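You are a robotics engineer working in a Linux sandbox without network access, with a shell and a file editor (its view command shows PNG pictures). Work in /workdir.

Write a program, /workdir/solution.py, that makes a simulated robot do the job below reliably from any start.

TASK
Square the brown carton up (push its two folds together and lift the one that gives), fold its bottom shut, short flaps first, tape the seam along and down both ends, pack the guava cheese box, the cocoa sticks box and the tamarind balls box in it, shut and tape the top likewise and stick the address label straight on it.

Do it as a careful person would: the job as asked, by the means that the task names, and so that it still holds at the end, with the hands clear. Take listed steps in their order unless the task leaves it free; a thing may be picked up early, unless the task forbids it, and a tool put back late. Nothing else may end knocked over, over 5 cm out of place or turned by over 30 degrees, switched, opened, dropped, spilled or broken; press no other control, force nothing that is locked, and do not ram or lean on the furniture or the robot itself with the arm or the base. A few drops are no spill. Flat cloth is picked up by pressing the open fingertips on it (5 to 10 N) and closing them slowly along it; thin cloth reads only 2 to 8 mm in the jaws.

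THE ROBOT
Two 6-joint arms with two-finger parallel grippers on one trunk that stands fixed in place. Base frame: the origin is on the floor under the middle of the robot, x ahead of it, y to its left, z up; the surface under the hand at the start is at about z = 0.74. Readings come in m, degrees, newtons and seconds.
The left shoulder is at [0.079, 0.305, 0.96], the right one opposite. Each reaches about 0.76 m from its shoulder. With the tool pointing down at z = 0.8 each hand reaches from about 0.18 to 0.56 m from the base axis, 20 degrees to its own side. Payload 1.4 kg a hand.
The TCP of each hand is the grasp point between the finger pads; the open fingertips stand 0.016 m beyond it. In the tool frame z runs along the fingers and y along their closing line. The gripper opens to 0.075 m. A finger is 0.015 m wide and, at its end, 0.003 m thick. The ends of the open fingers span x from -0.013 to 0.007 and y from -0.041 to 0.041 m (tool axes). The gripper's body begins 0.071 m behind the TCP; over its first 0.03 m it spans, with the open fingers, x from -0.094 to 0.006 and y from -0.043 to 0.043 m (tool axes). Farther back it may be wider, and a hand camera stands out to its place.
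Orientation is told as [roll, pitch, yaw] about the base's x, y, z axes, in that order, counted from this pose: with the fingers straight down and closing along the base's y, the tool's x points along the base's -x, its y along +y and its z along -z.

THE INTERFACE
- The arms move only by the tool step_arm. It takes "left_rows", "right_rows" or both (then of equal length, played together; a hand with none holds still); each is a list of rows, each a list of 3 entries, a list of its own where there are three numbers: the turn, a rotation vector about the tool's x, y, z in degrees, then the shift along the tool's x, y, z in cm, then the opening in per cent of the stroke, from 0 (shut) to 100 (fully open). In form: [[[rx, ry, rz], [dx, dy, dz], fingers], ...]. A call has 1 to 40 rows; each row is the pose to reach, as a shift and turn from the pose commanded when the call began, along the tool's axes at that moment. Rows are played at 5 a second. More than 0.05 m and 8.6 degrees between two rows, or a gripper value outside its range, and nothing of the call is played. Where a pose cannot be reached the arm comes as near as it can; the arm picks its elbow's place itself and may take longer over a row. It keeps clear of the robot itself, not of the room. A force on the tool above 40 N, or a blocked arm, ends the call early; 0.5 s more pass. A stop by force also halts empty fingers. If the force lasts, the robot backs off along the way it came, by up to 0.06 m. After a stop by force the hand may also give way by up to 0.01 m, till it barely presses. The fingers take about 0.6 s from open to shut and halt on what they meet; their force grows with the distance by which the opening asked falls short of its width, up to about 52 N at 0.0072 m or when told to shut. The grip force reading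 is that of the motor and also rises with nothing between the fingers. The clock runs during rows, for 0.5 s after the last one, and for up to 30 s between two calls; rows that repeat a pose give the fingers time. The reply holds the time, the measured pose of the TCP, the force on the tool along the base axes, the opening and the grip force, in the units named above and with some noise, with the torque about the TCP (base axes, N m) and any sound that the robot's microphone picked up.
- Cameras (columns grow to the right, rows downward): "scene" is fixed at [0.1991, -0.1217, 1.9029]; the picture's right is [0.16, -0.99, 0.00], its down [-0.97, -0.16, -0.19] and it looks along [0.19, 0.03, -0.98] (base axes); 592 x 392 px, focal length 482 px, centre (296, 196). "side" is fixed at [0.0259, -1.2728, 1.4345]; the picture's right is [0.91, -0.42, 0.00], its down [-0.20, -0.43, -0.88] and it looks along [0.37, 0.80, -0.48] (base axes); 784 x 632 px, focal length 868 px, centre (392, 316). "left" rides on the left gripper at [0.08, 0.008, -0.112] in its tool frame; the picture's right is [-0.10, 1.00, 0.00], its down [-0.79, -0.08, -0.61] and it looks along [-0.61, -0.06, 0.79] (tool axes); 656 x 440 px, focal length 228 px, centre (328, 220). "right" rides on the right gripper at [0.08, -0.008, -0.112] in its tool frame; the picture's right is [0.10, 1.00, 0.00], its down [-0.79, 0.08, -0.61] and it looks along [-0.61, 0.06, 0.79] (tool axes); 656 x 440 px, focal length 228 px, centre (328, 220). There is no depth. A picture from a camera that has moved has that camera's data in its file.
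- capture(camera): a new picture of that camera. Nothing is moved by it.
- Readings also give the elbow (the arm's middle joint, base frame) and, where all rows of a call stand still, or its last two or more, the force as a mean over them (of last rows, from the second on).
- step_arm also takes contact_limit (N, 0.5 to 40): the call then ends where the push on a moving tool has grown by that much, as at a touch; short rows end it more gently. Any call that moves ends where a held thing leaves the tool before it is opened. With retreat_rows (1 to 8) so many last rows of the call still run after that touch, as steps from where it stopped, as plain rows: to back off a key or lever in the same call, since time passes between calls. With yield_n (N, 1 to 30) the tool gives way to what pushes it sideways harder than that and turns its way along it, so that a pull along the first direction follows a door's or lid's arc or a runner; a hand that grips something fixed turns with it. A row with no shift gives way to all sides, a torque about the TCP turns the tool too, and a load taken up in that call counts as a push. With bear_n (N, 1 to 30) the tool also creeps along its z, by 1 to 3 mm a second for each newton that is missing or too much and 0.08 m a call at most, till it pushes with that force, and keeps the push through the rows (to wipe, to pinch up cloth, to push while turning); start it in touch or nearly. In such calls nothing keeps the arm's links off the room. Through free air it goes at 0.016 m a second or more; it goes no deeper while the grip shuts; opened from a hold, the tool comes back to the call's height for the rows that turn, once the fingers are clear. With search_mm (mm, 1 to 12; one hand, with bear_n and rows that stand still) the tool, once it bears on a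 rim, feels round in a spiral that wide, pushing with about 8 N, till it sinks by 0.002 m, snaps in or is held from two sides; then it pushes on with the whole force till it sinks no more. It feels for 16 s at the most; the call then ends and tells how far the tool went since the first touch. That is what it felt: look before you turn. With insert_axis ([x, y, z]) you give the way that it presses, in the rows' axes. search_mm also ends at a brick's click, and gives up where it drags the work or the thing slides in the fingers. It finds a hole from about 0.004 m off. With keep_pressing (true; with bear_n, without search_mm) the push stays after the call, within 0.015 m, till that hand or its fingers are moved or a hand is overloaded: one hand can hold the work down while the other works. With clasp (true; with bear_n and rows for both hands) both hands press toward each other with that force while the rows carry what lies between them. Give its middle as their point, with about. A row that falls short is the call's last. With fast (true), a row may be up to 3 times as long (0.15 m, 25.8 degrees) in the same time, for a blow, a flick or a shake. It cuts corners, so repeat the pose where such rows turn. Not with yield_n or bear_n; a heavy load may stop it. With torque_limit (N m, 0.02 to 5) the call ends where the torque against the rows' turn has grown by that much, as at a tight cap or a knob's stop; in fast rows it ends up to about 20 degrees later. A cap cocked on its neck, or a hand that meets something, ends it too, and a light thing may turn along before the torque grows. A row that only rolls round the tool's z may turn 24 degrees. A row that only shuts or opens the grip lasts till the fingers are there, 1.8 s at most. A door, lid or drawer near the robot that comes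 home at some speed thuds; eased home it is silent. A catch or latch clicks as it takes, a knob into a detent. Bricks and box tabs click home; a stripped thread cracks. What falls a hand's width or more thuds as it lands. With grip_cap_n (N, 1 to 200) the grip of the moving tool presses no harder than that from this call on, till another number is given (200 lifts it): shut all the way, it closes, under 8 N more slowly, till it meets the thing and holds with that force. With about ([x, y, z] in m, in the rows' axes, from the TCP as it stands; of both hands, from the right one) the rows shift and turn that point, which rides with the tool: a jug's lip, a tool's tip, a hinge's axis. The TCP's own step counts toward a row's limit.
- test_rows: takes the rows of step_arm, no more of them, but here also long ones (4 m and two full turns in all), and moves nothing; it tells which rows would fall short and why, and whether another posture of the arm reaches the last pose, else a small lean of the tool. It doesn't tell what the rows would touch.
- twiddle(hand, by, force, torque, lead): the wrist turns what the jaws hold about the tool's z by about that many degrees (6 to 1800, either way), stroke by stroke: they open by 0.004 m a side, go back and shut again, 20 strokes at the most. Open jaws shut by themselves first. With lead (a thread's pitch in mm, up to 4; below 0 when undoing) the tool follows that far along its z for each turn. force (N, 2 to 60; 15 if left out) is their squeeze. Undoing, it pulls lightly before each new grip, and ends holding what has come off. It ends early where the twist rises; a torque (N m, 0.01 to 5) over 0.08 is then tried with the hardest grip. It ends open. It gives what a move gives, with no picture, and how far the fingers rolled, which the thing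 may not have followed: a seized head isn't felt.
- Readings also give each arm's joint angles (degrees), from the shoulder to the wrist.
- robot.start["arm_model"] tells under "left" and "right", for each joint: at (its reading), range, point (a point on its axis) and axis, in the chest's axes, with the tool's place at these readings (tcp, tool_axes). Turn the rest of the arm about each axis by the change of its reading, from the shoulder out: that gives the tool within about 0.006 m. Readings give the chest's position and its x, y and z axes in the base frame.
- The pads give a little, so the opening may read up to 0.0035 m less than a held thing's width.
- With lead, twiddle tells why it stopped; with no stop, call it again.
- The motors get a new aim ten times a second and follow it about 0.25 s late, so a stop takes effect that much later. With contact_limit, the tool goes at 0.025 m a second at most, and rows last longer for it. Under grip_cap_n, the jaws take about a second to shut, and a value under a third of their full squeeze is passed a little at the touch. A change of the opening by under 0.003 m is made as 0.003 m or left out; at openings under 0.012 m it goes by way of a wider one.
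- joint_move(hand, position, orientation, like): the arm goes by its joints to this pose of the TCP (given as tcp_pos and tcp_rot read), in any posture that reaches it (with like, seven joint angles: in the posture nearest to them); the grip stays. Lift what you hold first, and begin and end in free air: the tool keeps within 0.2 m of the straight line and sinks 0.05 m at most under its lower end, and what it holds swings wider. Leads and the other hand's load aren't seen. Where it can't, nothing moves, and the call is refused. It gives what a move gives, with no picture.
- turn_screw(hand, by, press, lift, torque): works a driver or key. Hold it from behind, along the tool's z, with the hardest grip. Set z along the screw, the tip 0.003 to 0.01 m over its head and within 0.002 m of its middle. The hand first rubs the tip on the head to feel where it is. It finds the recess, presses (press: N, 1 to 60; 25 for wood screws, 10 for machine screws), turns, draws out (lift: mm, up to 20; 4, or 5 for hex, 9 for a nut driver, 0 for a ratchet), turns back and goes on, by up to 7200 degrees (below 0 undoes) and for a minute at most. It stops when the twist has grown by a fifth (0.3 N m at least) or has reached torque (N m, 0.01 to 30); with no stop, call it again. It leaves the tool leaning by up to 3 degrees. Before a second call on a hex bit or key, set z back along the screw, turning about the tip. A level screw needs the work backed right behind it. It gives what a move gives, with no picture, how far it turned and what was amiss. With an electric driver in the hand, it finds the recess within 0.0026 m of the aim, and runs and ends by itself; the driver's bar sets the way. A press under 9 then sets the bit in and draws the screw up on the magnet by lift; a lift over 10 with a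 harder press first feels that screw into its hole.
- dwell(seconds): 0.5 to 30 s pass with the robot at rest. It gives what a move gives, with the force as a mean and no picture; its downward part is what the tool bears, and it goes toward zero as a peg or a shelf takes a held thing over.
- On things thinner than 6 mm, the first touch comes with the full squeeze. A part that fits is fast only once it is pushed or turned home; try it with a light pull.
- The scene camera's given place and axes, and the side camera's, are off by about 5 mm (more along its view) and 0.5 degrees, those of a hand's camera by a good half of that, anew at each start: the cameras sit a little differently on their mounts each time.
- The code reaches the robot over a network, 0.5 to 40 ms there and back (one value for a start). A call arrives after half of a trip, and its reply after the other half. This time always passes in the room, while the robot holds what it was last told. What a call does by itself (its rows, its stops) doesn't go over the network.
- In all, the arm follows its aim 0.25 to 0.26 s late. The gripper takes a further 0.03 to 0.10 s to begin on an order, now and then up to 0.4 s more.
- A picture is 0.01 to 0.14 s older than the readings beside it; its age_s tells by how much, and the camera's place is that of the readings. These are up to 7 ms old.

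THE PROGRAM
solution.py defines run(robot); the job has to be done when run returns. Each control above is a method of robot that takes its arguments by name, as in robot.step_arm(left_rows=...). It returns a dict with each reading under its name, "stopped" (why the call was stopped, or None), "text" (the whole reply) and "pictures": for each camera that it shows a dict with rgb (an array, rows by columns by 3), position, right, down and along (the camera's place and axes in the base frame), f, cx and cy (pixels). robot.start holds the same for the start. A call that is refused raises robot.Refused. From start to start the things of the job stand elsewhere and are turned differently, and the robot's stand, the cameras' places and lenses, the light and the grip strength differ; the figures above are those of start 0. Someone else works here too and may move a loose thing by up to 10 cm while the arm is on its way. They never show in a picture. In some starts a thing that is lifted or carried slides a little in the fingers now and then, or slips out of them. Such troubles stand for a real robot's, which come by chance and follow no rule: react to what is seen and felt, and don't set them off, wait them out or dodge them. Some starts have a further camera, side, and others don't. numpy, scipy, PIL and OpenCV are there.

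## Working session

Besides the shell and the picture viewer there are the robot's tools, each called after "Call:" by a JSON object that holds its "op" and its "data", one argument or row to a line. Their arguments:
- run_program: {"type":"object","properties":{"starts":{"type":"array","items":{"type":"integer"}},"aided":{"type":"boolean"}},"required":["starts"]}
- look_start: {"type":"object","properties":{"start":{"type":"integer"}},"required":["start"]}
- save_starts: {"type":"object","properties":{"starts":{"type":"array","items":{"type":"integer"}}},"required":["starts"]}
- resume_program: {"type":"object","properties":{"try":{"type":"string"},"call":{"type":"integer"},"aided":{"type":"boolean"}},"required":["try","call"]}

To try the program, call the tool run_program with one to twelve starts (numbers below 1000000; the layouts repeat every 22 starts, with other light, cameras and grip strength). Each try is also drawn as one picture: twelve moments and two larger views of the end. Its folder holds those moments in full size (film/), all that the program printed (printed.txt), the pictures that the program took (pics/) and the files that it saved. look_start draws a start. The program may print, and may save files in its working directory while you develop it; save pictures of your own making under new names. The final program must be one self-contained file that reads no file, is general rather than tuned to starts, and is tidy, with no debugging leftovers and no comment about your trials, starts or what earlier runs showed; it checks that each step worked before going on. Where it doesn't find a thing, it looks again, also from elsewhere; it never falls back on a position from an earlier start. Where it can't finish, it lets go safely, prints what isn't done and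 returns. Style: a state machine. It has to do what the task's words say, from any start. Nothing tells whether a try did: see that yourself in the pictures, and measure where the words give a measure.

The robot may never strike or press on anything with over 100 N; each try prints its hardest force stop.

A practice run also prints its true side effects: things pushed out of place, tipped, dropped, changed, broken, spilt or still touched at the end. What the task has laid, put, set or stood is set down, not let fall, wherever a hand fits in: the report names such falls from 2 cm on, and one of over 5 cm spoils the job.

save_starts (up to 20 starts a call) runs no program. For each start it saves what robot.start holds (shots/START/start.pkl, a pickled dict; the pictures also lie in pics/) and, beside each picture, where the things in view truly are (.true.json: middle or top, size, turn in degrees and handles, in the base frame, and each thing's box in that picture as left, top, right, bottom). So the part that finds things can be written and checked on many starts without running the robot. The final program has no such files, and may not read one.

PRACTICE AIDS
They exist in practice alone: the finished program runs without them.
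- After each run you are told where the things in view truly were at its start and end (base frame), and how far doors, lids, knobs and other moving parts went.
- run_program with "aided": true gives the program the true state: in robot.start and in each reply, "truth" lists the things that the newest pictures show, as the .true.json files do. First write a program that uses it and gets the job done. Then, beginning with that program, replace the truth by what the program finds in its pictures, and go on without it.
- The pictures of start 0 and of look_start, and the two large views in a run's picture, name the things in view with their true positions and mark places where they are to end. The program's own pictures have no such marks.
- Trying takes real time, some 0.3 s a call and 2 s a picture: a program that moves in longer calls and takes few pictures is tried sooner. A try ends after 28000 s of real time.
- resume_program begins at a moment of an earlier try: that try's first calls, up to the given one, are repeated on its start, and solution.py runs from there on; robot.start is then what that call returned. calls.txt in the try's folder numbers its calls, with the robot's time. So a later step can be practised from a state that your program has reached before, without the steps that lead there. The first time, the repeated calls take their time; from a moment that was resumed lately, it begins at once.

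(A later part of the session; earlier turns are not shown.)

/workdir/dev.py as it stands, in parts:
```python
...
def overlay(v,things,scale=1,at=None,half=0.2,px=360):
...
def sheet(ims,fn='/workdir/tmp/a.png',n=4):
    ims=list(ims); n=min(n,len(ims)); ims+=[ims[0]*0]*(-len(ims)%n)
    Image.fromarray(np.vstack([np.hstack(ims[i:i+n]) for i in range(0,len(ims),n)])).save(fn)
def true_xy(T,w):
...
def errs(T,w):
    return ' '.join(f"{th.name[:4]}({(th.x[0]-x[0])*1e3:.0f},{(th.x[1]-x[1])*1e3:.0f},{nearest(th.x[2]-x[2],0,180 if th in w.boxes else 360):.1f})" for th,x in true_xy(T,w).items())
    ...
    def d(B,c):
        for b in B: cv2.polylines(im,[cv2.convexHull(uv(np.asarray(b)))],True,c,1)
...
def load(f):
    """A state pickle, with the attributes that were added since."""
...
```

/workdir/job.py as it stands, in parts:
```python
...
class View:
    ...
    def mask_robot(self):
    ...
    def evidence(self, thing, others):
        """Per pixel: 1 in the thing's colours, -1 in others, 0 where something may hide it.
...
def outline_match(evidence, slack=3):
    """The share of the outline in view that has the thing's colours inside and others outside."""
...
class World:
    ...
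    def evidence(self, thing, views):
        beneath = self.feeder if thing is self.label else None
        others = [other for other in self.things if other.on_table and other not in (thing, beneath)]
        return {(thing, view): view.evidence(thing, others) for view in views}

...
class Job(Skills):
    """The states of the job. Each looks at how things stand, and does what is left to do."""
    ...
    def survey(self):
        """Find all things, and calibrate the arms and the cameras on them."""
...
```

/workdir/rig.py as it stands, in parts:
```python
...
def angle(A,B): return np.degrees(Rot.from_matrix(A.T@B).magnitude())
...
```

```bash
cd /workdir; ls runs/144_start73/pics/*.png | tail -16 | tr '\n' ' '; ls runs/144_start73/film; grep -E "^(74[89]|75[0-9]|760) " runs/144_start73/calls.txt | tr '\n' ';'; cat dev.py | cut -c1-200; cat mont.py
```

```text
runs/144_start73/pics/778_right.png runs/144_start73/pics/780_right.png runs/144_start73/pics/784_right.png runs/144_start73/pics/786_right.png runs/144_start73/pics/789_side.png runs/144_start73/pics/790_scene.png runs/144_start73/pics/791_left.png runs/144_start73/pics/792_right.png runs/144_start73/pics/797_side.png runs/144_start73/pics/798_scene.png runs/144_start73/pics/799_left.png runs/144_start73/pics/800_right.png runs/144_start73/pics/801_side.png runs/144_start73/pics/802_scene.png runs/144_start73/pics/803_left.png runs/144_start73/pics/804_right.png 00_0s.png
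01_211s.png
02_426s.png
03_607s.png
04_881s.png
05_948s.png
06_980s.png
07_1045s.png
08_1093s.png
09_1137s.png
10_1207s.png
11_1218s.png
748 1199.6 s capture;749 1200.9 s step_arm;750 1200.9 s capture;751 1202.5 s step_arm;752 1206.5 s step_arm;753 1206.5 s capture;754 1206.7 s capture;755 1206.8 s capture;756 1206.9 s capture;757 1211.4 s step_arm;758 1213.2 s step_arm;759 1215.4 s step_arm;760 1216.1 s joint_move;import sys,glob,pickle,os,time; sys.path.insert(0,'/workdir')
import job
from job import *
from PIL import Image
np.set_printoptions(suppress=True,linewidth=220,precision=3)
def overlay(v,things,scale=1,at=None,half=0.2,px=360):
    im=v.rgb.copy(); off=np.zeros(2)
    if at is not None:
        c,d=v.project(np.array(at,float)); r=min(v.focal*half/max(d,0.05),300); scale=px/(2*r); off=c-r
        im=cv2.warpAffine(im,np.c_[np.eye(2)*scale,-off*scale],(px,px),flags=cv2.INTER_CUBIC)
    for t in things:
        B=t.blocks() if hasattr(t,'blocks') else t; m=np.zeros(im.shape[:2],np.uint8)
        for p,d in zip(*v.project(B)):
            if d.min()>0.02: cv2.fillConvexPoly(m,cv2.convexHull((((p-off)*scale)*16).astype(np.int32)),1,shift=4)
        cv2.drawContours(im,cv2.findContours(m,cv2.RETR_LIST,cv2.CHAIN_APPROX_NONE)[0],-1,(0,255,255),1)
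    return im
def sheet(ims,fn='/workdir/tmp/a.png',n=4):
    ims=list(ims); n=min(n,len(ims)); ims+=[ims[0]*0]*(-len(ims)%n)
    Image.fromarray(np.vstack([np.hstack(ims[i:i+n]) for i in range(0,len(ims),n)])).save(fn)
def true_xy(T,w):
    out={}
    for th,k in[(w.gun,'red tape gun'),(w.label,'address label'),(w.carton,'brown carton')]+[(b,b.name) for b in w.boxes]:
        if k in T:
            t=T[k]; P=Pose(t['centre'],rz(t['yaw']))
            if th is w.carton: P=P@Pose((0.07,0,0))
            if th is w.label: P=P.turned(rz(90))
            out[th]=np.r_[P.p[:2],P.yaw]
    return out
def errs(T,w):
    return ' '.join(f"{th.name[:4]}({(th.x[0]-x[0])*1e3:.0f},{(th.x[1]-x[1])*1e3:.0f},{nearest(th.x[2]-x[2],0,180 if th in w.boxes else 360):.1f})" for th,x in true_xy(T,w).items())
def compliance(a,P,at=TIP):
    return np.array([(a.order(P.pressing(f,at))@at-a.order(P.pressing(-f,at))@at)/2*1e3 for f in np.eye(3)]).T
def plan_map(j,S=420):
    w=j.world; im=np.full((int(S*0.85),int(S*1.3),3),255,np.uint8)
    uv=lambda p:np.c_[(0.5-p[:,1])*S,(0.85-p[:,0])*S].astype(np.int32)
    def d(B,c):
        for b in B: cv2.polylines(im,[cv2.convexHull(uv(np.asarray(b)))],True,c,1)
    t=w.top; d([(block(-t.half[0],t.half[0])+t.origin[0])@t.axes[0]],(0,160,0)); d([w.leaflet],(0,0,0)); d(j.zones or [],(200,200,255)); d([block((-0.2,-0.42,0.84),(0.15,0.42,0.89))],(120,120,120))
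    for th,c in zip(w.things+[w.label],((150,90,30),(255,0,0),(60,60,60),(255,100,160),(255,140,0),(0,160,0),(0,0,255))):
        if th.on_table: d(th.bulk(),c)
    return im
def load(f):
    """A state pickle, with the attributes that were added since."""
    j,*rest=pickle.load(open(f,'rb'))
    class R: start=pickle.load(open('/workdir/shots/0/start.pkl','rb'))
    n=Job(R)
    for a,b in zip(*[[k,k.rig,k.world,k.label,*k.rig.arms,*k.world.things] for k in(j,n)]):
        for key,v in vars(b).items(): vars(a).setdefault(key,v)
    if j.gun.home is None: j.gun.home=j.gun.pose
    if isinstance(j.gun.home,Pose): j.gun.home=np.r_[j.gun.home.p[:2],j.gun.home.yaw]
    return j,*rest
def classes(v):
    v=copy.copy(v); v.rgb=(np.array([(120,170,110),(170,120,60),(255,140,0),(255,130,170),(220,0,0),(0,110,0),(90,90,90),(0,0,255),(255,255,255)])[v.colour]*(1-0.6*v.robot[...,None])).astype(np.uint8)
def show(items,half=0.12,px=250,n=6):
    """items: 'run_start:call'; pictures and colour classes with the thing as it is fitted now"""
    ims=[]
    for it in items:
        r,c=it.split(':'); w,t,views,T=pickle.load(open(f'/workdir/runs/{r.replace("_","_start")}/im/{int(c):04d}.pkl','rb')); ok=w.locate(t,views)
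        print(it,t.name,ok,t.x[:3],[round(outline_match(w.evidence(t,[v])),2) for v in views])
        ims+=[overlay(u,[t],at=t.blocks().mean((0,1)),half=half,px=px) for v in views for u in(v,classes(v))]
    sheet(ims,n=n)
def st(run,name,k=0):
    """The job at the k-th entry of a state; run as '108_16'."""
    d='/workdir/runs/'+run.replace('_','_start'); n=re.findall(r'\[(\d+)\] t=\d+ '+name,open(d+'/log.txt').read())[k]; print(run,name,n,end=': '); return load(f'{d}/st/{n}.pkl')[0]
import sys
from PIL import Image, ImageDraw
def mont(files, out, cols=3, scale=1.0, crop=None, labels=None):
    ims=[Image.open(f).convert('RGB') if isinstance(f,str) else f for f in files]
    if crop: ims=[i.crop(crop) for i in ims]
    ims=[i.resize((int(i.width*scale),int(i.height*scale)),Image.LANCZOS) for i in ims]
    w=max(i.width for i in ims);h=max(i.height for i in ims)
    rows=(len(ims)+cols-1)//cols
    M=Image.new('RGB',(w*cols,h*rows))
    d=ImageDraw.Draw(M)
    for k,i in enumerate(ims):
        M.paste(i,((k%cols)*w,(k//cols)*h))
        lab = labels[k] if labels else (files[k][-28:] if isinstance(files[k],str) else str(k))
        d.rectangle([(k%cols)*w,(k//cols)*h,(k%cols)*w+6*len(lab)+4,(k//cols)*h+12],fill=(0,0,0))
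        d.text(((k%cols)*w+2,(k//cols)*h),lab,fill=(255,255,0))
    M.save(out)
if __name__=='__main__':
    mont(sys.argv[4:],sys.argv[1],int(sys.argv[2]),float(sys.argv[3]))
```

View /workdir/runs/144_start73/film.png

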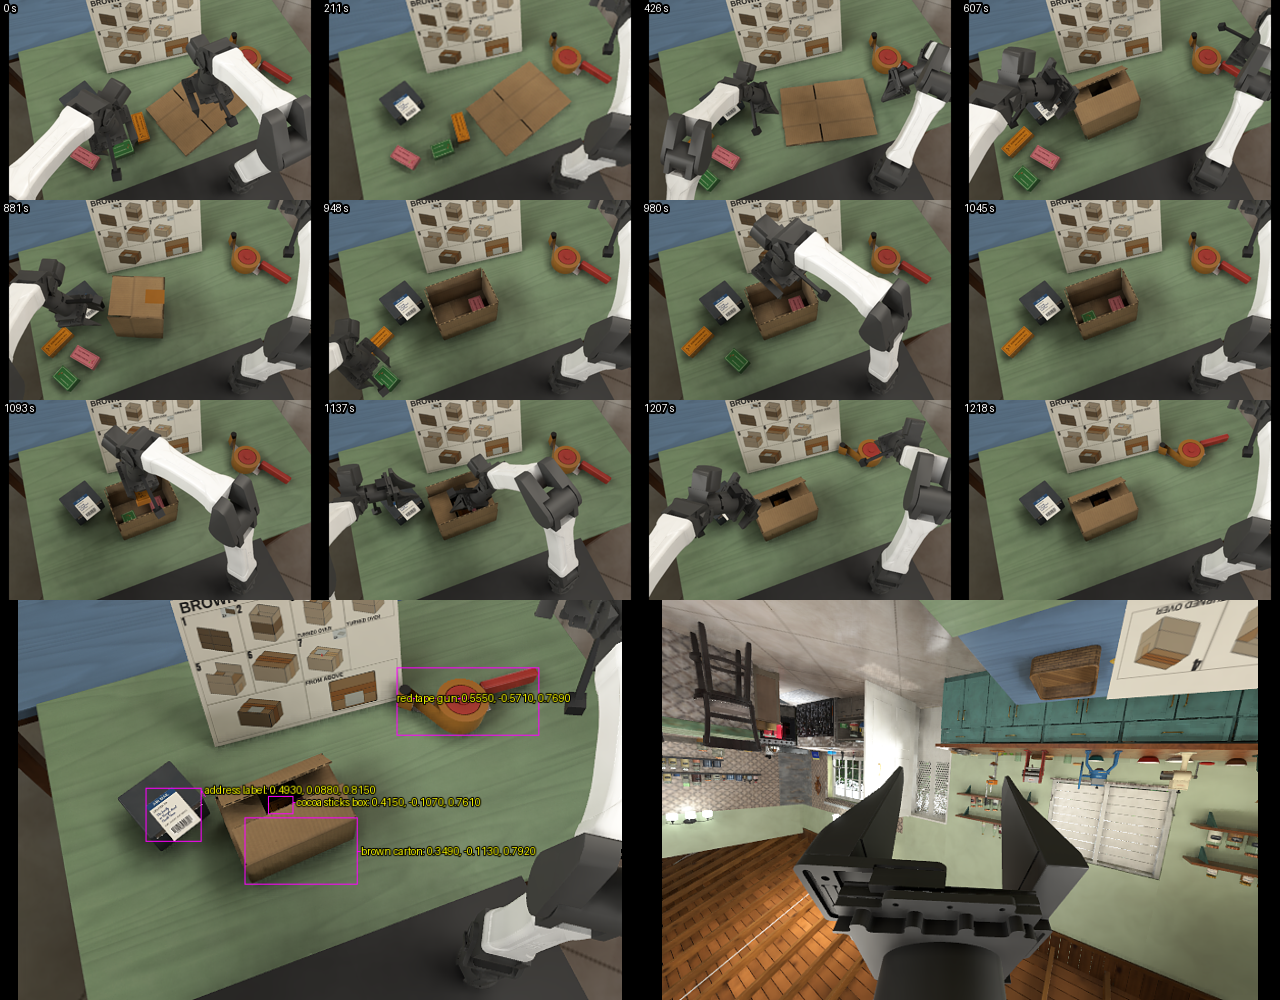

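```bash
cd /workdir; cat > _t.py <<'E'
from dev import *
for f in ('144_start73/im/0047','144_start73/im/0094','144_start73/im/0141'):
    w,t,views,T=pickle.load(open(f'runs/{f}.pkl','rb'))
    arms=list(views[0].postures); print(f,errs(T,w)); [print('  ',a.name,a.x[:6],a.x[6:9]*1e3,a.x[9:11],a.x[11:14]*1e3,a.x[14:]) for a in arms]; print('   scene',views[0].owner.x)
w,t,views,T=pickle.load(open('runs/144_start73/im/0047.pkl','rb'))
sheet([cv2.resize(overlay(v,w.things),(400,268),interpolation=cv2.INTER_AREA) for v in views[:11]+views[12:13]],n=4)
E
python3 _t.py
```

```text
144_start73/im/0047 tape(-13,-3,0.5) addr(-493,-88,-22.0) brow(-10,-3,-0.9) guav(-4,-1,0.1) coco(-8,-3,-1.0) tama(-3,-1,-8.9)
   left [ 0.032  0.675 -0.001 -0.64  -0.802 -1.008] [-2.393  0.071  6.26 ] [0.433 0.082] [-0.173  0.382 -7.784] [ 0.1   -0.203 -0.067]
   right [-0.118  0.281  0.228  2.047 -2.374  4.119] [ 3.203 -0.11  -3.593] [-0.058 -0.846] [ 3.779  3.28  -6.909] [ 0.159  0.353 -0.076]
   scene [ 0.001  0.001 -0.009 -0.424  0.374  0.556]
144_start73/im/0094 tape(-14,-8,0.4) addr(-493,-88,-22.0) brow(-8,-7,-1.2) guav(2,-4,-0.9) coco(-4,-7,-1.0) tama(-3,-7,-0.6)
   left [ 0.251  0.545 -0.89  -0.621 -3.16   0.004] [-2.883  3.161 -3.677] [ 1.805 -2.298] [ 0.047 -2.01  -2.46 ] [-0.597 -0.331  0.036]
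   right [-0.325  0.648  0.109  1.776 -2.277  4.108] [ 3.572 -2.057 -0.499] [-0.286 -0.613] [ 2.27   1.61  -6.212] [0.017 0.341 0.128]
   scene [ 0.003  0.    -0.009 -0.281  0.411  0.862]
144_start73/im/0141 tape(-10,-8,-0.3) addr(-493,-88,-22.0) brow(-2,-7,-1.4) guav(7,-5,-1.9) coco(3,-5,-2.3) tama(5,-4,-0.5)
   left [-0.688 -0.555  0.072 -5.312 -1.845  0.458] [-10.259   2.704  -0.008] [ 0.332 -0.7  ] [-0.701 -0.653 -3.291] [ 0.142  0.1   -0.216]
   right [-0.509  0.225  0.305  1.947 -2.411  4.158] [10.41  -1.547 -3.797] [ 0.051 -0.845] [ 4.006  3.735 -6.658] [ 0.116  0.224 -0.127]
   scene [ 0.003 -0.002 -0.007 -0.069  0.288  1.137]
```

View /workdir/tmp/a.png

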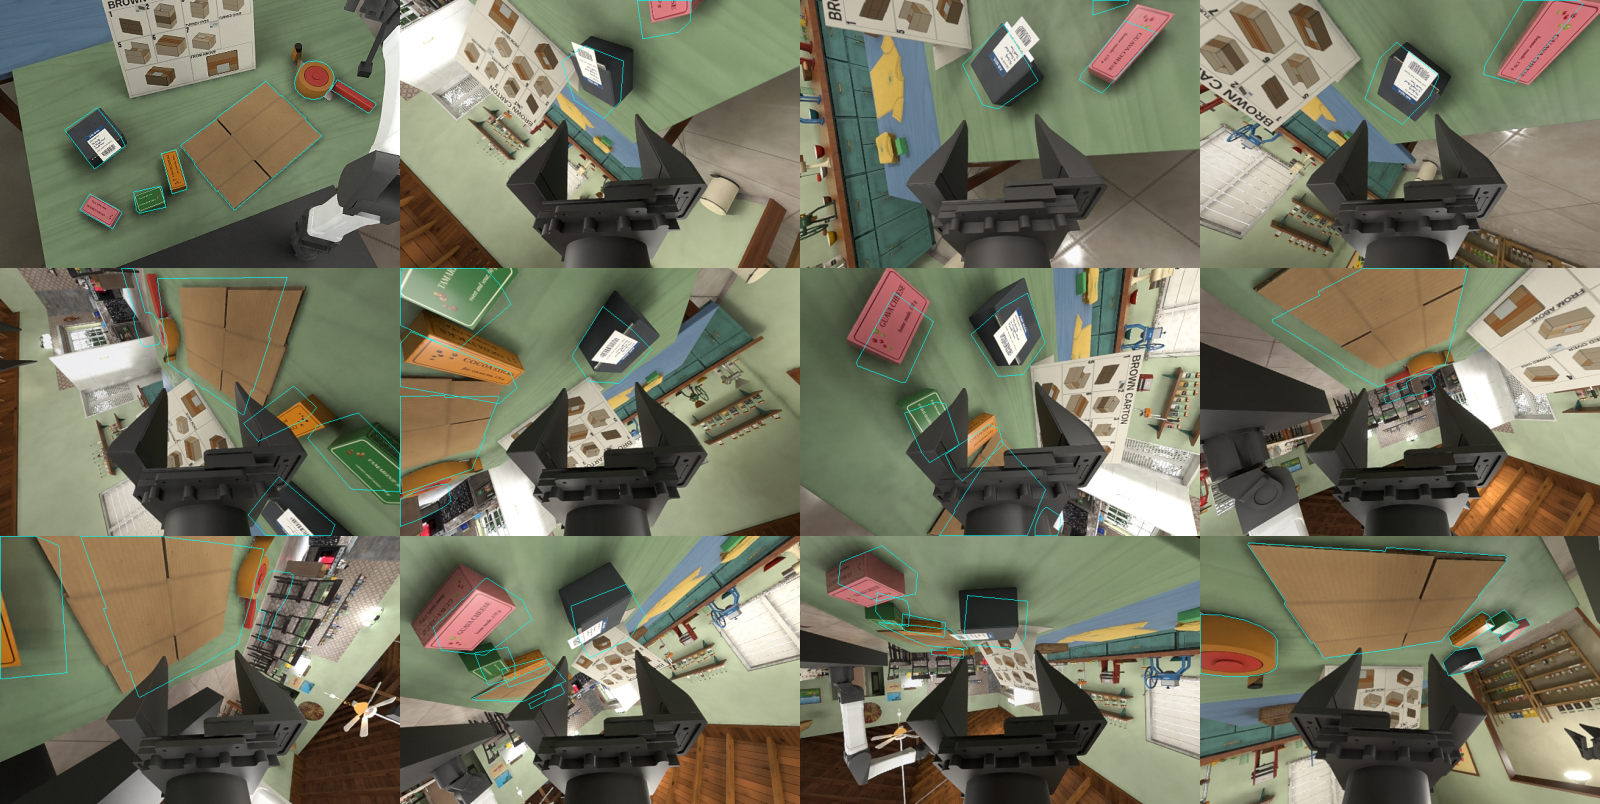

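```bash
cd /workdir; cat > resurvey.py <<'E'
"""Redo the survey's fit on saved pictures."""
from dev import *
import multiprocessing as mp
def first(d):
    for f in sorted(glob.glob(d+'/im/00*.pkl')):
        if os.path.getsize(f)>1.5e7: return f
def go(d):
    w,t,views,T=pickle.load(open(first(d),'rb'))
    class R: start=pickle.load(open('/workdir/shots/0/start.pkl','rb'))
    j=Job(R); arms=list(views[0].postures); old=[a.x.copy() for a in arms]
    extra=np.array(eval(os.environ.get('EXTRA','[0,0,0]')),float)
    for a,b in zip(arms,j.rig.arms): a.x[:]=0; a.sigma=b.sigma
    for v in views:
        for a,o in zip(arms,old):
            if extra.any(): v.postures[a][0][3:]+=o[3:6]-extra
    views[0].owner.x[:]=0; j.left,j.right=j.rig.left,j.rig.right=j.rig.arms=arms; j.rig.scene=views[0].owner
    for v in views: v.mask_robot()
    it=iter(views); j.rig.look=lambda o:next(it); j.rig.travel=lambda *a:None; j.survey_poses=lambda a:range(10); t0=time.time(); e=''
    try: j.survey()
    except Trouble as x: e=str(x)
    w=j.world; tr=true_xy(T,w); A=np.array([th.x[:2] for th in tr]); B=np.array([x[:2] for x in tr.values()])
    a,b=(A-A.mean(0))@(1,1j),(B-B.mean(0))@(1,1j); k=(a@b.conj())/(b@b.conj())
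    m=[outline_match({q:im for th in w.things for q,im in w.evidence(th,[v for v in views if v.owner is arm]).items()},2) for arm in arms]
    np.set_printoptions(precision=1)
    return f"{d[5:].replace('start','')} m {m[0]:.2f} {m[1]:.2f} off {((A-B).mean(0)*1e3).round()} rot {np.degrees(np.angle(k)):.1f} sc {abs(k):.3f} L{arms[0].x[3:6]} R{arms[1].x[3:6]} {time.time()-t0:.0f}s {e}"
if __name__=='__main__':
    for r in mp.Pool(2).imap(go,sorted(sum([glob.glob('runs/'+a.replace('_','_start')) for a in sys.argv[1:]],[]))): print(r,flush=True)
E
time OMP_NUM_THREADS=1 OPENBLAS_NUM_THREADS=1 timeout 570 python3 resurvey.py '144_*' 139_74
```

```text
139_74 m 0.60 0.83 off [-80. -39.] rot 10.6 sc 0.874 L[-4.7  0.1  1.4] R[-1.8 -0.9  2. ] 47s the label feeder is not to be seen
144_68 m 0.84 0.86 off [ 5. -4.] rot -0.2 sc 1.002 L[-2.  -0.1 -5.9] R[-1.4  0.1 -3.3] 39s 
144_69 m 0.81 0.86 off [-2.  1.] rot 0.1 sc 1.001 L[ 0.6  1.6 -1.3] R[-0.8  1.2 -3.4] 27s 
144_71 m 0.72 0.84 off [-1.  0.] rot 0.1 sc 0.999 L[ 0.6 -1.1  0.6] R[-0.7  0.3  3.5] 39s 
144_72 m 0.83 0.87 off [10.  3.] rot 0.2 sc 1.001 L[-1.3  0.2  1.9] R[-3.2  0.1 -2.6] 35s 
144_73 m 0.10 0.85 off [-88. -16.] rot 13.6 sc 0.869 L[-0.6 -0.8 -1. ] R[ 2.  -2.4  4.1] 67s the label feeder is not to be seen
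144_75 m 0.75 0.86 off [5. 1.] rot -0.3 sc 0.998 L[-1.2  1.5  5.5] R[-2.1 -3.3 -0.4] 29s 
144_78 m 0.80 0.83 off [0. 1.] rot 0.0 sc 1.001 L[-1.4  2.3  2.1] R[ 1.5  0.7 -4. ] 11s 
144_79 m 0.76 0.82 off [ 8. -1.] rot -0.1 sc 1.002 L[-2.9 -1.4  2.9] R[-3.  -1.1  3.7] 36s 
144_82 m 0.86 0.85 off [ 4. -1.] rot -0.4 sc 1.001 L[-3.8 -2.2  4. ] R[1.1 2.7 0.9] 27s 
144_83 m 0.82 0.89 off [ 7. -0.] rot -0.3 sc 1.002 L[-4.8  0.4 -2.4] R[0.1 1.6 0.7] 10s 
144_87 m 0.74 0.86 off [-7.  1.] rot -0.2 sc 1.001 L[ 1.2 -1.2  5.1] R[ 0.5 -1.9  0.3] 25s 
144_98 m 0.81 0.84 off [-10.  -2.] rot -0.2 sc 0.998 L[ 1.3 -0.5 -0.3] R[ 3.2 -0.2  1. ] 24s 
real	3m33.424s
user	6m52.400s
sys	0m2.812s
```

```bash
cd /workdir; ls; wc -l parts/*.py; cat cfg.json; cat resurvey.py
```

```text
D
G
L
M
R
T
__pycache__
_t.py
_t2.py
body.py
build.py
cfg.json
crop.py
dev.py
dry.py
ed.py
exp.py
feas.py
harness.py
job.py
kin.py
lay
layout.py
map.py
mklay.py
mont.py
parts
pics
resurvey.py
rig.py
runs
shots
solution.py
start0
stub.py
syn
tmp
vis.py
   181 parts/a_geometry.py
   162 parts/b_arm.py
   227 parts/c_things.py
   267 parts/d_vision.py
   151 parts/e_world.py
   235 parts/f_rig.py
   479 parts/g_skills.py
   800 parts/h_job.py
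  2502 total
{"fails":5}
"""Redo the survey's fit on saved pictures."""
from dev import *
import multiprocessing as mp
def first(d):
    for f in sorted(glob.glob(d+'/im/00*.pkl')):
        if os.path.getsize(f)>1.5e7: return f
def go(d):
    w,t,views,T=pickle.load(open(first(d),'rb'))
    class R: start=pickle.load(open('/workdir/shots/0/start.pkl','rb'))
    j=Job(R); arms=list(views[0].postures); old=[a.x.copy() for a in arms]
    extra=np.array(eval(os.environ.get('EXTRA','[0,0,0]')),float)
    for a,b in zip(arms,j.rig.arms): a.x[:]=0; a.sigma=b.sigma
    for v in views:
        for a,o in zip(arms,old):
            if extra.any(): v.postures[a][0][3:]+=o[3:6]-extra
    views[0].owner.x[:]=0; j.left,j.right=j.rig.left,j.rig.right=j.rig.arms=arms; j.rig.scene=views[0].owner
    for v in views: v.mask_robot()
    it=iter(views); j.rig.look=lambda o:next(it); j.rig.travel=lambda *a:None; j.survey_poses=lambda a:range(10); t0=time.time(); e=''
    try: j.survey()
    except Trouble as x: e=str(x)
    w=j.world; tr=true_xy(T,w); A=np.array([th.x[:2] for th in tr]); B=np.array([x[:2] for x in tr.values()])
    a,b=(A-A.mean(0))@(1,1j),(B-B.mean(0))@(1,1j); k=(a@b.conj())/(b@b.conj())
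    m=[outline_match({q:im for th in w.things for q,im in w.evidence(th,[v for v in views if v.owner is arm]).items()},2) for arm in arms]
    np.set_printoptions(precision=1)
    return f"{d[5:].replace('start','')} m {m[0]:.2f} {m[1]:.2f} off {((A-B).mean(0)*1e3).round()} rot {np.degrees(np.angle(k)):.1f} sc {abs(k):.3f} L{arms[0].x[3:6]} R{arms[1].x[3:6]} {time.time()-t0:.0f}s {e}"
if __name__=='__main__':
    for r in mp.Pool(2).imap(go,sorted(sum([glob.glob('runs/'+a.replace('_','_start')) for a in sys.argv[1:]],[]))): print(r,flush=True)
```

```bash
cd /workdir; cat parts/e_world.py
```

```text
# ------------------------------------------------------------------------------ the world

class World:
    """What is known of the table and of the things on it."""

    def __init__(self):
        self.carton, self.gun, self.label = Carton(), Gun(), Label()
        self.feeder = Box('label feeder', {'grey': 1, 'white': 0.8, 'blue': 0.8}, (0.108, 0.116, 0.073))
        self.boxes = [Box('guava cheese box', {'pink': 1, 'red': 0.8, 'white': 0}, (0.095, 0.048, 0.032), 1.7),
                      Box('cocoa sticks box', {'orange': 1, 'card': 0.5, 'white': 0}, (0.11, 0.044, 0.036), 1.2),
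                      Box('tamarind balls box', {'green': 1, 'white': 0}, (0.075, 0.05, 0.038), 0.9)]
        self.things = [self.carton, self.gun, self.feeder, *self.boxes]
        self.top = None
        # Till the leaflet has been seen, the arms keep off the table's far side.
        self.leaflet = block((0.58, -0.7, TABLE), (0.9, 0.1, TABLE + 0.3))

    def obstacles(self, but=(), floor=TABLE, also=()):
        """The table, the robot's own stand, the leaflet and the things, with some that are thought of."""
        fixtures = [block((0.1, -1, 0.5), (1.3, 0.6, floor)), block((-0.2, -0.43, 0.83), (0.17, 0.43, 0.9)),
                    self.leaflet]
        things = [thing for thing in self.things + [self.label] if thing.on_table and thing not in but]
        return Solids(np.concatenate([fixtures] + [thing.bulk() for thing in (*things, *also)]))

    def depth_on_top(self, points):
        """How far points lie inside the table top's edges."""
        return (self.top.half[0] - np.abs(points @ self.top.axes[0].T - self.top.origin[0]))[..., :2].min(-1)

    def find_table(self, views):
        """Find the table's top, and the leaflet that leans back from its foot on it."""
        spots = grid((0.55, -0.2), 0.5, 0.75, 0.005).reshape(201, -1, 3)
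        def seen(colour):
            return np.array([look_up(view.shows(colour) * (1 - view.robot), view.project(spots)[0])
                             * (norm(spots - view.pose.p) < 2.2 * (view.pose.p[2] - TABLE))
                             for view in views])
        green = seen('table').any(0)
        (x, y), size, yaw = cv2.minAreaRect(spots[largest_patch(green)][:, :2].astype(np.float32))
        half = np.r_[size, 0.01] / 2
        self.top = Solids([Pose((x, y, TABLE), rz(yaw)) @ block(-half, half)])
        sheet = spots[largest_patch(seen('white').any(0) & ~green & (self.depth_on_top(spots) > 0))]
        yaw = max(range(-40, 41), key=lambda a: ((sheet - sheet.mean(0)) @ rz(a))[:, 0].min())
        local = sheet @ rz(yaw)
        foot = local[local[:, 0] < local[:, 0].min() + 0.03]
        self.leaflet = (Pose(rz(yaw) @ (foot[:, 0].min(), 0, TABLE), rz(yaw) @ ry(15))
                        @ block((0, foot[:, 1].min() - 0.01, 0), (0.15, foot[:, 1].max() + 0.01, 0.31)))

    def evidence(self, thing, views):
        beneath = self.feeder if thing is self.label else None
        others = [other for other in self.things if other.on_table and other not in (thing, beneath)]
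        return {(thing, view): view.evidence(thing, others) for view in views}

    def locate(self, thing, views):
        """Fit a thing to the pictures: at its last place, near it, or else anywhere on the table.

        A thing that someone else has moved belongs where they have put it.
        """
        evidence, before = self.evidence(thing, views), thing.x.copy()
        spots = grid((0.48, -0.2), 0.32, 0.6, 0.01)
        spots = spots[self.depth_on_top(spots) > 0.02]
        spots = spots[Solids([self.leaflet]).gaps(np.c_[spots + 0.02 * UP, 0 * spots[:, 0]]) > 0.01]
        searches = [(grid(before, 0, 0, 1), before[2:3]),
                    (grid(before, 0.04, 0.04, 0.005), before[2] + np.arange(-16, 17, 4)),
                    (spots, np.arange(0, thing.period, 7.5))]
        best, to_beat = before, 0.4
        for spots, yaws in searches if thing.on_table else searches[2:]:
            if to_beat < 0.85:
                search(thing, evidence, spots, yaws)
                fit({thing: thing.x.copy()}, evidence, (12, 8, 6, 4, 3, 3, 2, 2))
                if is_there(thing, evidence) and outline_match(evidence) >= to_beat:
                    best, to_beat = thing.x.copy(), outline_match(evidence) + 0.08
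        thing.x = best
        thing.x[2] = nearest(best[2], before[2], thing.period)
        if best is before:
            return False
        if thing.home is not None and not thing.handled:
            thing.home += best - before
        thing.on_table, thing.handled = True, False
        return True

    def shows_packed(self, box, view):
        """Whether a picture shows a box through the open carton's mouth."""
        mouth = view.draw(self.carton.rim @ block((-0.09, -0.06, 0.07), (0.09, 0.06, 0.07))[None])[0]
        hues = [name for name in COLOURS if box.colours.get('green' if name == 'table' else name, 0) > 0.7]
        pixel = norm(view.pose.p - self.carton.middle.p) / view.focal
        patch = cv2.morphologyEx(mouth * (1 - view.robot) * sum(map(view.shows, hues)), cv2.MORPH_OPEN,
                                 np.ones((round(0.012 / pixel),) * 2))
        return patch.sum() * pixel ** 2 > 0.025 ** 2

    def fit_shape(self, views):
        """Fit the angles of the carton's walls and flaps, too; this takes views from several sides."""
        carton = self.carton
        carton.sigma[3:] = 3
        fit({carton: carton.x.copy()}, self.evidence(carton, views), (8, 6, 4, 3, 3, 2, 2))
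        carton.sigma[3:] = 0

    def locate_label(self, views):
        """The label lies in the middle of the feeder's front edge; find which edge that is."""
        evidence = self.evidence(self.label, views)
        sides = [self.feeder.pose.turned(rz(90 * k)) @ Label.SEAT for k in range(4)]
        points = inner_points(self.label)
        self.label.put(sides[agreement(evidence, np.array([side @ points for side in sides])).mean(1).argmax()])
        self.feeder.x[2] = self.label.x[2]
        fit({self.label: self.label.x.copy()}, evidence, (8, 6, 4, 3, 2, 2))
        self.label.on_table = agreement(evidence, self.label.pose @ points[None]).mean() > 0.3
        return self.label.on_table

    @staticmethod
    def see_label(expected, view):
        """The label's frame as a picture shows it near where it is expected, or None."""
        label = Label()
        label.put(expected)
        label.stance, label.sigma = label.pose.inverse() @ expected, 4 * label.sigma
        evidence = {(label, view): view.evidence(label, [])}
        if is_gone(label, evidence):
            search(label, evidence, grid(label.x, 0.03, 0.03, 0.005), label.x[2] + np.arange(-30, 31, 6))
        fit({label: label.x.copy()}, evidence, (30, 20, 12, 8, 5, 3, 2))
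        slip = expected.inverse() @ label.pose @ label.stance
        return expected @ Pose(slip.p * (1, 1, 0), rz(slip.yaw)) if is_there(label, evidence) else None

    def orient_flat_carton(self, views):
        """Its outline is the same both ways round; the dark slits between the flaps are not."""
        def darkness(turn):
            line = np.array([(-0.035, y, 0.01) for y in (-0.11, -0.09, -0.07, 0.07, 0.09, 0.11)])
            across = line[:, None] + np.linspace(-0.012, 0.012, 17)[:, None] * (1, 0, 0)
            total = 0
            for view in views:
                pixels = view.project(self.carton.pose.turned(rz(turn)) @ across)[0]
                shade = look_up(view.rgb[..., 0].astype(np.float32), pixels)
                shade = shade[look_up(view.shows('card'), pixels).mean(1) > 0.75]
                total += (1 - shade.min(1) / np.median(shade, 1)).sum()
            return total

        self.carton.x[2] = nearest(self.carton.x[2] + max((0, 180), key=darkness), -90, 360)

    def calibrate(self, views, things, reaches, extra_terms):
        """Fit the things, the arms and the cameras to the pictures, all at once."""
        priors = {view.owner: 0 * view.owner.x for view in views}
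        priors.update({thing: thing.x.copy() for thing in things})
        evidence = {}
        for thing in things:
            evidence.update(self.evidence(thing, views))
        fit(priors, evidence, reaches, extra_terms)
        for view in views:
            view.mask_robot()


def largest_patch(mask):
    count, labels, stats, _ = cv2.connectedComponentsWithStats(
        cv2.morphologyEx(mask.astype(np.uint8), cv2.MORPH_OPEN, np.ones((2, 2))))
    if count < 2:
        raise Trouble('the table is not in view')
    return labels == 1 + stats[1:, cv2.CC_STAT_AREA].argmax()
```

```bash
cd /workdir; sed -n 1,330p parts/h_job.py
```

```text
# ------------------------------------------------------------------------------ the job

class Job(Skills):
    """The states of the job. Each looks at how things stand, and does what is left to do."""

    def __init__(self, robot):
        super().__init__(robot)
        self.bench = self.squaring_place = None
        self.turning_spot = self.zones = None
        self.packed = []

    def run(self, state=0):
        """Go through the states. One that fails is entered again, till its patience is used up."""
        setbacks = collections.Counter()
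        while state < len(STATES) and setbacks[state] < PATIENCE:
            name, step = STATES[state]
            try:
                step(self)
                state += 1
            except Moved:
                setbacks[state] += 1
                if self.right.load:
                    self.recover()
            except Trouble as trouble:
                print(f'While trying to {name}: {trouble}.')
                setbacks[state] += 3
                self.recover()
        self.recover()
        print('Not done: ' + '; '.join(name for name, _ in STATES[state:]) if STATES[state:] else 'Done.')

    # -------------------------------------------------------------------------- getting ready

    def survey(self):
        """Find all things, and calibrate the arms and the cameras on them."""
        rig, world = self.rig, self.world
        self.park(*rig.arms)
        views = [rig.look(rig.scene)]
        world.find_table(views)
        for thing in world.things:
            world.locate(thing, views)
        for arm in rig.arms:
            for pose in self.survey_poses(arm):
                rig.travel(arm, pose)
                views.append(rig.look(arm))
            self.park(arm)
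        fingers = [fingertip_term([view for view in views if view.owner is arm]) for arm in rig.arms]
        if self.carton.on_table or world.locate(self.carton, views):
            world.calibrate(views, [self.carton], (30, 20, 12), fingers)
            for reaches in ((20, 14, 10, 7, 5), (10, 7, 5)):
                world.calibrate(views, [thing for thing in world.things if thing.on_table], reaches, fingers)
                world.orient_flat_carton(views)
        missing = [thing for thing in world.things if not world.locate(thing, views)]
        if missing or not world.locate_label(views):
            raise Trouble(f'the {(missing + [self.label])[0].name} is not to be seen')
        world.calibrate(views, world.things + [self.label], (6, 4, 3, 2, 2), fingers)
        world.find_table(views)
        for arm in rig.arms:
            arm.goal = arm.pose
        self.gun.home = self.gun.x.copy()

    def survey_poses(self, arm, count=10):
        """Poses well above the table, in postures that differ as much as they can."""
        obstacles = self.world.obstacles(floor=TABLE + 0.08)
        sights = [self.carton, self.carton, self.gun if arm is self.right else self.world.feeder]
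        targets = [thing.pose.p for thing in sights if thing.on_table] or [BEST_BENCH]
        poses = (viewpoint(RANDOM.choice(targets), aim(*RANDOM.uniform((-110, 15, -150), (110, 90, 150))),
                           RANDOM.uniform(0.25, 0.42)) for _ in range(4000))
        poses = list(itertools.islice((pose for pose in poses if self.rig.ease(arm, [pose], obstacles) > 25), 60))
        q = np.array([arm.joints(pose) for pose in [arm.goal] + poses])
        distances, chosen, tour = norm(q[:, None] - q), [0], [0]
        for _ in range(count):
            chosen.append(distances[chosen].min(0).argmax())
        while set(chosen) - set(tour):
            tour.append(min(set(chosen) - set(tour), key=lambda k: distances[tour[-1], k]))
        return [poses[k - 1] for k in tour[1:]]

    def lay_out(self):
        """Choose where to square the carton and where to work on it, clear of what has to stay."""
        rig, world, carton = self.rig, self.world, self.carton
        standing = world.obstacles([carton, self.gun, *world.boxes], floor=TABLE - 0.1)
        box = lattice((-0.11, -0.1, 0), (0.11, 0.1, 0.15))
        outside = fold_grip(2).moved((0.02, 0, 0.004))
        swing = [outside, outside.backed(0.04), fold_grip(70), fold_grip(140)]

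        def places(turns, weights=1):
            options = itertools.product(grid(BEST_BENCH - (0.03, 0.04, 0), 0.07, 0.11, 0.01), turns)
            options = sorted(options, key=lambda option: norm(np.r_[(option[0] - BEST_BENCH) * weights, option[1] / 400]))
            return (Pose(spot, rz(BENCH_YAW + turn)) for spot, turn in options)

        def room(place, points):
            return min(1000 * standing.gap(placed(place, points)) - 12, 1000 * world.depth_on_top(place.p) - 90)

        def squaring_ease(place):
            return least(lambda: room(place, lattice((-0.235, -0.125, 0), (0.25, 0.125, 0.07))),
                         lambda: self.fold_stop(place, standing)[1] - 4,
                         lambda: rig.ease(self.right, [place @ pose for pose in swing], standing, 0),
                         lambda: 1000 * world.depth_on_top(place @ outside.p) - 20,
                         lambda: self.plan_haul(Carton.made_up(place, Carton.FRONT), [None], [self.bench], standing)[1])

        self.bench = choose(places([0], (3, 1, 1)), lambda place: min(room(place, box), 1000 * place.p[0] - 390),
                            'find room to work')
        self.squaring_place = choose(places([-3, -7, -11, -15, -19]), squaring_ease, 'find room to square the carton')
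        goal = self.flat_goal.p
        self.turning_spot = choose(
            by_distance(grid(goal, 0.14, 0.14, 0.02), goal),
            lambda spot: min(min(1000 * standing.gap(placed(pose, FLAT_SHEET)), 1000 * world.depth_on_top(pose.p) - 60)
                             for pose in self.sliding_path(spot)[1:]), 'turn the flat carton', 25)
        self.zones = [self.bench @ block((-0.2, -0.16, 0), (0.25, 0.4, 0.2)),
                      self.squaring_place @ block((-0.18, -0.15, 0), (0.28, 0.15, 0.2))]
        hand = self.right.balls(self.right.joints(self.squaring_place @ outside), 0)[12:]
        self.zones += [block(ball[:3] - ball[3] - 0.006, ball[:3] + ball[3] + 0.006) for ball in hand]

    @property
    def flat_goal(self):
        return self.squaring_place @ Pose((Carton.WIDTH / 2, 0, 0))

    def sliding_path(self, spot):
        """The flat carton's poses on its way: to a spot, round on it, and on to its goal."""
        start, goal = self.carton.pose, self.flat_goal
        corners = [start, Pose(spot, start.R), Pose(spot, goal.R), goal]
        if norm(start.turn_to(goal)) < 10:
            corners = [start, goal]
        return [start] + [a.toward(b, share) for a, b in zip(corners, corners[1:]) for share in np.linspace(0.2, 1, 5)]

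    def make_room(self):
        """Move the boxes and the tape gun out of the carton's way."""
        gun = self.gun
        zones = self.zones + [pose @ block((-0.21, -0.155, 0), (0.21, 0.155, 0.1))
                              for pose in self.sliding_path(self.turning_spot)[1:]]
        self.keep_clear(zones)
        if Solids(zones).gap(placed(gun.pose, gun.balls)) < -0.005:
            self.move_gun(zones)

    def keep_clear(self, zones=None):
        """Move the boxes that lie where the carton or the hands have to go."""
        zones = (zones or self.zones) + [self.bench @ END_ROOM]
        self.take_stock()
        for box in sorted(self.world.boxes, key=lambda box: box.x[0]):
            if box.on_table and Solids(zones).gap(placed(box.pose, box.balls)) < -0.008:
                self.set_aside(box, zones)

    def gun_ease(self, place):
        """How easily the tape gun can be taken up from a place."""
        pose = place @ Gun.GRIP
        return least(lambda: self.right.slack(pose), lambda: self.rig.ease(
            self.right, column(pose), self.world.obstacles(but=[self.gun]), Gun.jaws))

    def move_gun(self, zones):
        """Slide the gun to a free place; if it can be done, to one from which it can be taken up."""
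        gun = self.gun
        places = self.free_places(gun, zones, grid(gun.x, 0.14, 0.2, 0.02), gun.x[2] + np.arange(0, 66, 5), 0.015, -0.04)
        places = sorted(places, key=lambda place: (-(min(self.gun_ease(place), 9) // 3),
                                                   norm(np.r_[place.p - gun.pose.p, gun.pose.turn_to(place) / 600])))
        self.slide_gun(places)
        raise Moved('the tape gun has been slid aside')

    def slide_carton(self):
        """Slide and turn the flat carton, stroke by stroke, to where it is to be squared."""
        for _ in range(16):
            turn = self.carton.pose.turn_to(self.flat_goal)[2]
            spot, tolerance = (self.turning_spot, 0.04) if abs(turn) > 6 else (self.flat_goal.p, 0.012)
            if norm(self.carton.pose.p - spot) > tolerance:
                self.drag_carton(spot)
            elif abs(turn) > 6:
                self.nudge(turn)
            else:
                return
        raise Trouble('the flat carton does not come to its place')

    def drag_carton(self, spot):
        """Drag the flat carton under two fingertips to a spot."""
        rig, carton, arm = self.rig, self.carton, self.right
        obstacles = self.world.obstacles(but=[carton])

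        def way(shift):
            middle = arm.upright((carton.pose.p + spot) / 2 + (shift, 0, 0.009))
            return [middle.moved(half * (spot - carton.pose.p)) for half in (-0.5, 0.5)]

        shift = choose((0, -0.03, 0.03, -0.06, 0.06, -0.09, 0.09), lambda shift: rig.ease(arm, way(shift), obstacles),
                       'drag the carton')
        carton.shear(2)
        self.drag(carton, arm, lambda: way(shift), FULL_OPENING, 6)

    def nudge(self, turn):
        """Turn the flat carton by a part of an angle, pushing at its edge next to a corner."""
        rig, carton = self.rig, self.carton
        obstacles, standing = (self.world.obstacles([carton], floor) for floor in (TABLE - 0.01, TABLE - 0.1))

        def stroke(arm, point, inward, angle):
            pivot = Pose(np.cross(UP, inward) * 0.11 ** 2 / np.cross(point, inward)[2])
            places = [carton.pose @ pivot.turned(rz(share * angle)) @ pivot.inverse() for share in np.linspace(0, 1, 5)]
            tips = [places[0] @ (point - 0.028 * inward)] + [place @ (point - 0.002 * inward) for place in places]
            return places, [arm.upright(tip + 0.002 * UP) for tip in tips]

        def ease(option):
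            places, way = stroke(*option)
            return min(rig.ease(option[0], way + [way[0].raised(HOVER), way[-1].raised(HOVER)], obstacles, 0),
                       1000 * self.world.depth_on_top(places[-1].p) - 50,
                       *[1000 * standing.gap(placed(place, FLAT_SHEET)) for place in places[1:]])

        sense = np.sign(turn)
        pushes = [(arm, end * np.array(point), end * np.array(inward)) for arm in rig.arms[::-1] for end in (1, -1)
                  for point, inward in (((0.145, -0.122 * sense, 0), (0, sense, 0)),
                                        ((0.177, 0.095 * sense, 0), (-1, 0, 0)))]
        pushes.sort(key=lambda push: norm(stroke(*push, 20 * sense)[0][-1].p - self.turning_spot))
        option = choose([(*push, sense * min(abs(turn), most)) for most in (35, 20, 10) for push in pushes],
                        ease, 'turn the flat carton', 12)
        arm = option[0]
        self.park(rig.other(arm))
        self.approach(carton, {arm: stroke(*option)[1][0].raised(HOVER)}, 0)
        places, way = stroke(*option)
        self.close_in({arm: [way[0].raised(0.012)] + way})
        rig.move(arm, way[-1].raised(HOVER))
        carton.put(places[-1])
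        self.find(carton, arm)

    # -------------------------------------------------------------------------- the carton

    def square(self):
        """Open the carton, and bend it as far past square as it then springs back."""
        carton = self.carton
        self.keep_clear()
        for jaws in (0.005, 0.008, 0.003) * 3:
            if carton.handled:
                self.measure_corner()
                if carton.corner < SQUARE:
                    self.bring_back()
            if carton.corner >= SQUARE:
                return
            if carton.corner < NEARLY_FLAT:
                self.slide_carton()
            self.push_folds(jaws if carton.corner < NEARLY_FLAT else 0.022)
        raise Trouble('the carton does not stay square')

    def bring_back(self):
        """Bring the lying carton back to where it is squared; one that has hardly opened is pressed flat."""
        carton, left = self.carton, self.left
        way = (carton.base.inverse() @ self.squaring_place.p)[0]
        if carton.corner < NEARLY_FLAT:
            self.drag_carton(self.flat_goal.p)
        elif way > 0.03:
            stop = self.stop_fold({}, 0).moved(way * carton.base.R[:, 0])
            self.rig.move(left, stop, stop.backed(0.05), speed=0.05)
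            carton.put(carton.pose @ Pose((way, 0, 0)))
            self.look_over()

    def stop_fold(self, other_hand, jaws):
        """Set the left fingertips down behind the fold, while the other hand may wait at a pose."""
        carton, left = self.carton, self.left
        stop = self.fold_stop(carton.base, self.world.obstacles([carton], TABLE - 0.1))[0]
        if not stop:
            raise Trouble('the left hand does not reach the fold')
        self.approach(carton, {left: (carton.base @ stop).backed(0.01).raised(0.04), **other_hand},
                      {left: 0, self.right: jaws})
        self.touch_down(left, carton.base @ stop)
        return carton.base @ stop

    def fold_stop(self, base, obstacles):
        """The left hand's pose behind the fold that stays on the table, in the base's frame; and its ease."""
        stops = [tip_at((-Carton.LENGTH / 2 - 0.007, 0, 0.0015), aim(azimuth, 55, -90)) for azimuth in (0, 8, 16, 24)]
        return best_of(stops, lambda stop: self.rig.ease(self.left, [base @ stop], obstacles, 0), 12)

    def push_folds(self, jaws, bend=137):
        """Push the two folds together, lift the one that gives and swing it over to an angle.

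        The flat carton gives only to a push between its two layers: the lower finger slides on the
        table, and the jaws stand so far open that the upper one meets that gap. A fold that has
        risen already is taken between the two fingertips.
        """
        rig, carton, left, right = self.rig, self.carton, self.left, self.right
        start = carton.corner
        flat = start < NEARLY_FLAT

        def fold(corner):
            return carton.base @ fold_grip(corner).moved((0, 0, 0.003) if flat else (-0.006, 0, 0.002))

        def pushed(corner, effort):
            push, down = (effort * np.interp(corner, FOLD_FORCES[0], forces) for forces in FOLD_FORCES[1:])
            return {left: stop.pressing(0.9 * push * outward - 6 * UP),
                    right: fold(corner).pressing(-push * outward - down * UP)}

        def swing(first, last, arms=rig.arms, effort=1):
            corners = np.linspace(first, last, 8)
            rig.move_together({arm: [pushed(corner, effort)[arm] for corner in corners] for arm in arms}, 0.04)
            return norm(left.pose @ TIP - right.pose @ TIP)

        def gives():
            edge = carton.base @ fold_grip(2)
            edge = edge.raised(self.touch_down(right, edge.moved(0.014 * outward)) - 0.002)
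            rig.move_together({left: [stop.pressing(5 * outward - 5 * UP)],
                               right: [edge.pressing(-6 * outward - 3 * UP)]}, 0.03)
            span = swing(2, 2, effort=0.6)
            swing(10, 15, effort=1.15)
            return span - swing(20, 45) > 0.012

        def give_up(corner):
            rig.move(right, *map(fold, np.linspace(corner, 12, 8)), fold(12).moved(0.045 * outward), speed=0.05)
            rig.move_together({arm: [arm.goal.raised(0), arm.goal.backed(0.02).raised(0.02)] for arm in rig.arms})

        stop = self.stop_fold({right: fold(start).backed(0.05)}, jaws)
        outward, carton.handled = carton.base.R[:, 0], True
        if not flat:
            self.close_in({right: [fold(start).backed(0.025), fold(start)]})
        elif not gives():
            return give_up(45)
        swing(45 if flat else start, 94)
        if right.lag[2] > 0.007:
            return give_up(94)
        rig.move(left, stop, stop.backed(0.02))
        carton.shear(94)
        self.park(left)
        swing(94, 112, [right])
        if right.lag[2] > 0.007:
            return give_up(112)
        swing(112, bend, [right])
        rig.call('dwell', seconds=CREASING_TIME)
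        rig.move(right, *[fold(corner).pressing(-down * UP) for corner, down in np.linspace((bend, 4), (92, 0), 6)],
                 fold(88).backed(0.06), speed=0.06)
        carton.shear(88)

    def measure_corner(self):
        """See at what angle the walls of the lying carton have come to rest."""
        rig, world, carton = self.rig, self.world, self.carton
        for arm in rig.arms:
            self.face(arm, carton.base.p + 0.07 * UP)
        views = [rig.look(owner) for owner in (rig.scene, *rig.arms)]
        evidence, believed = world.evidence(carton, views), carton.x

        def match(corner):
            carton.x = believed.copy()
```

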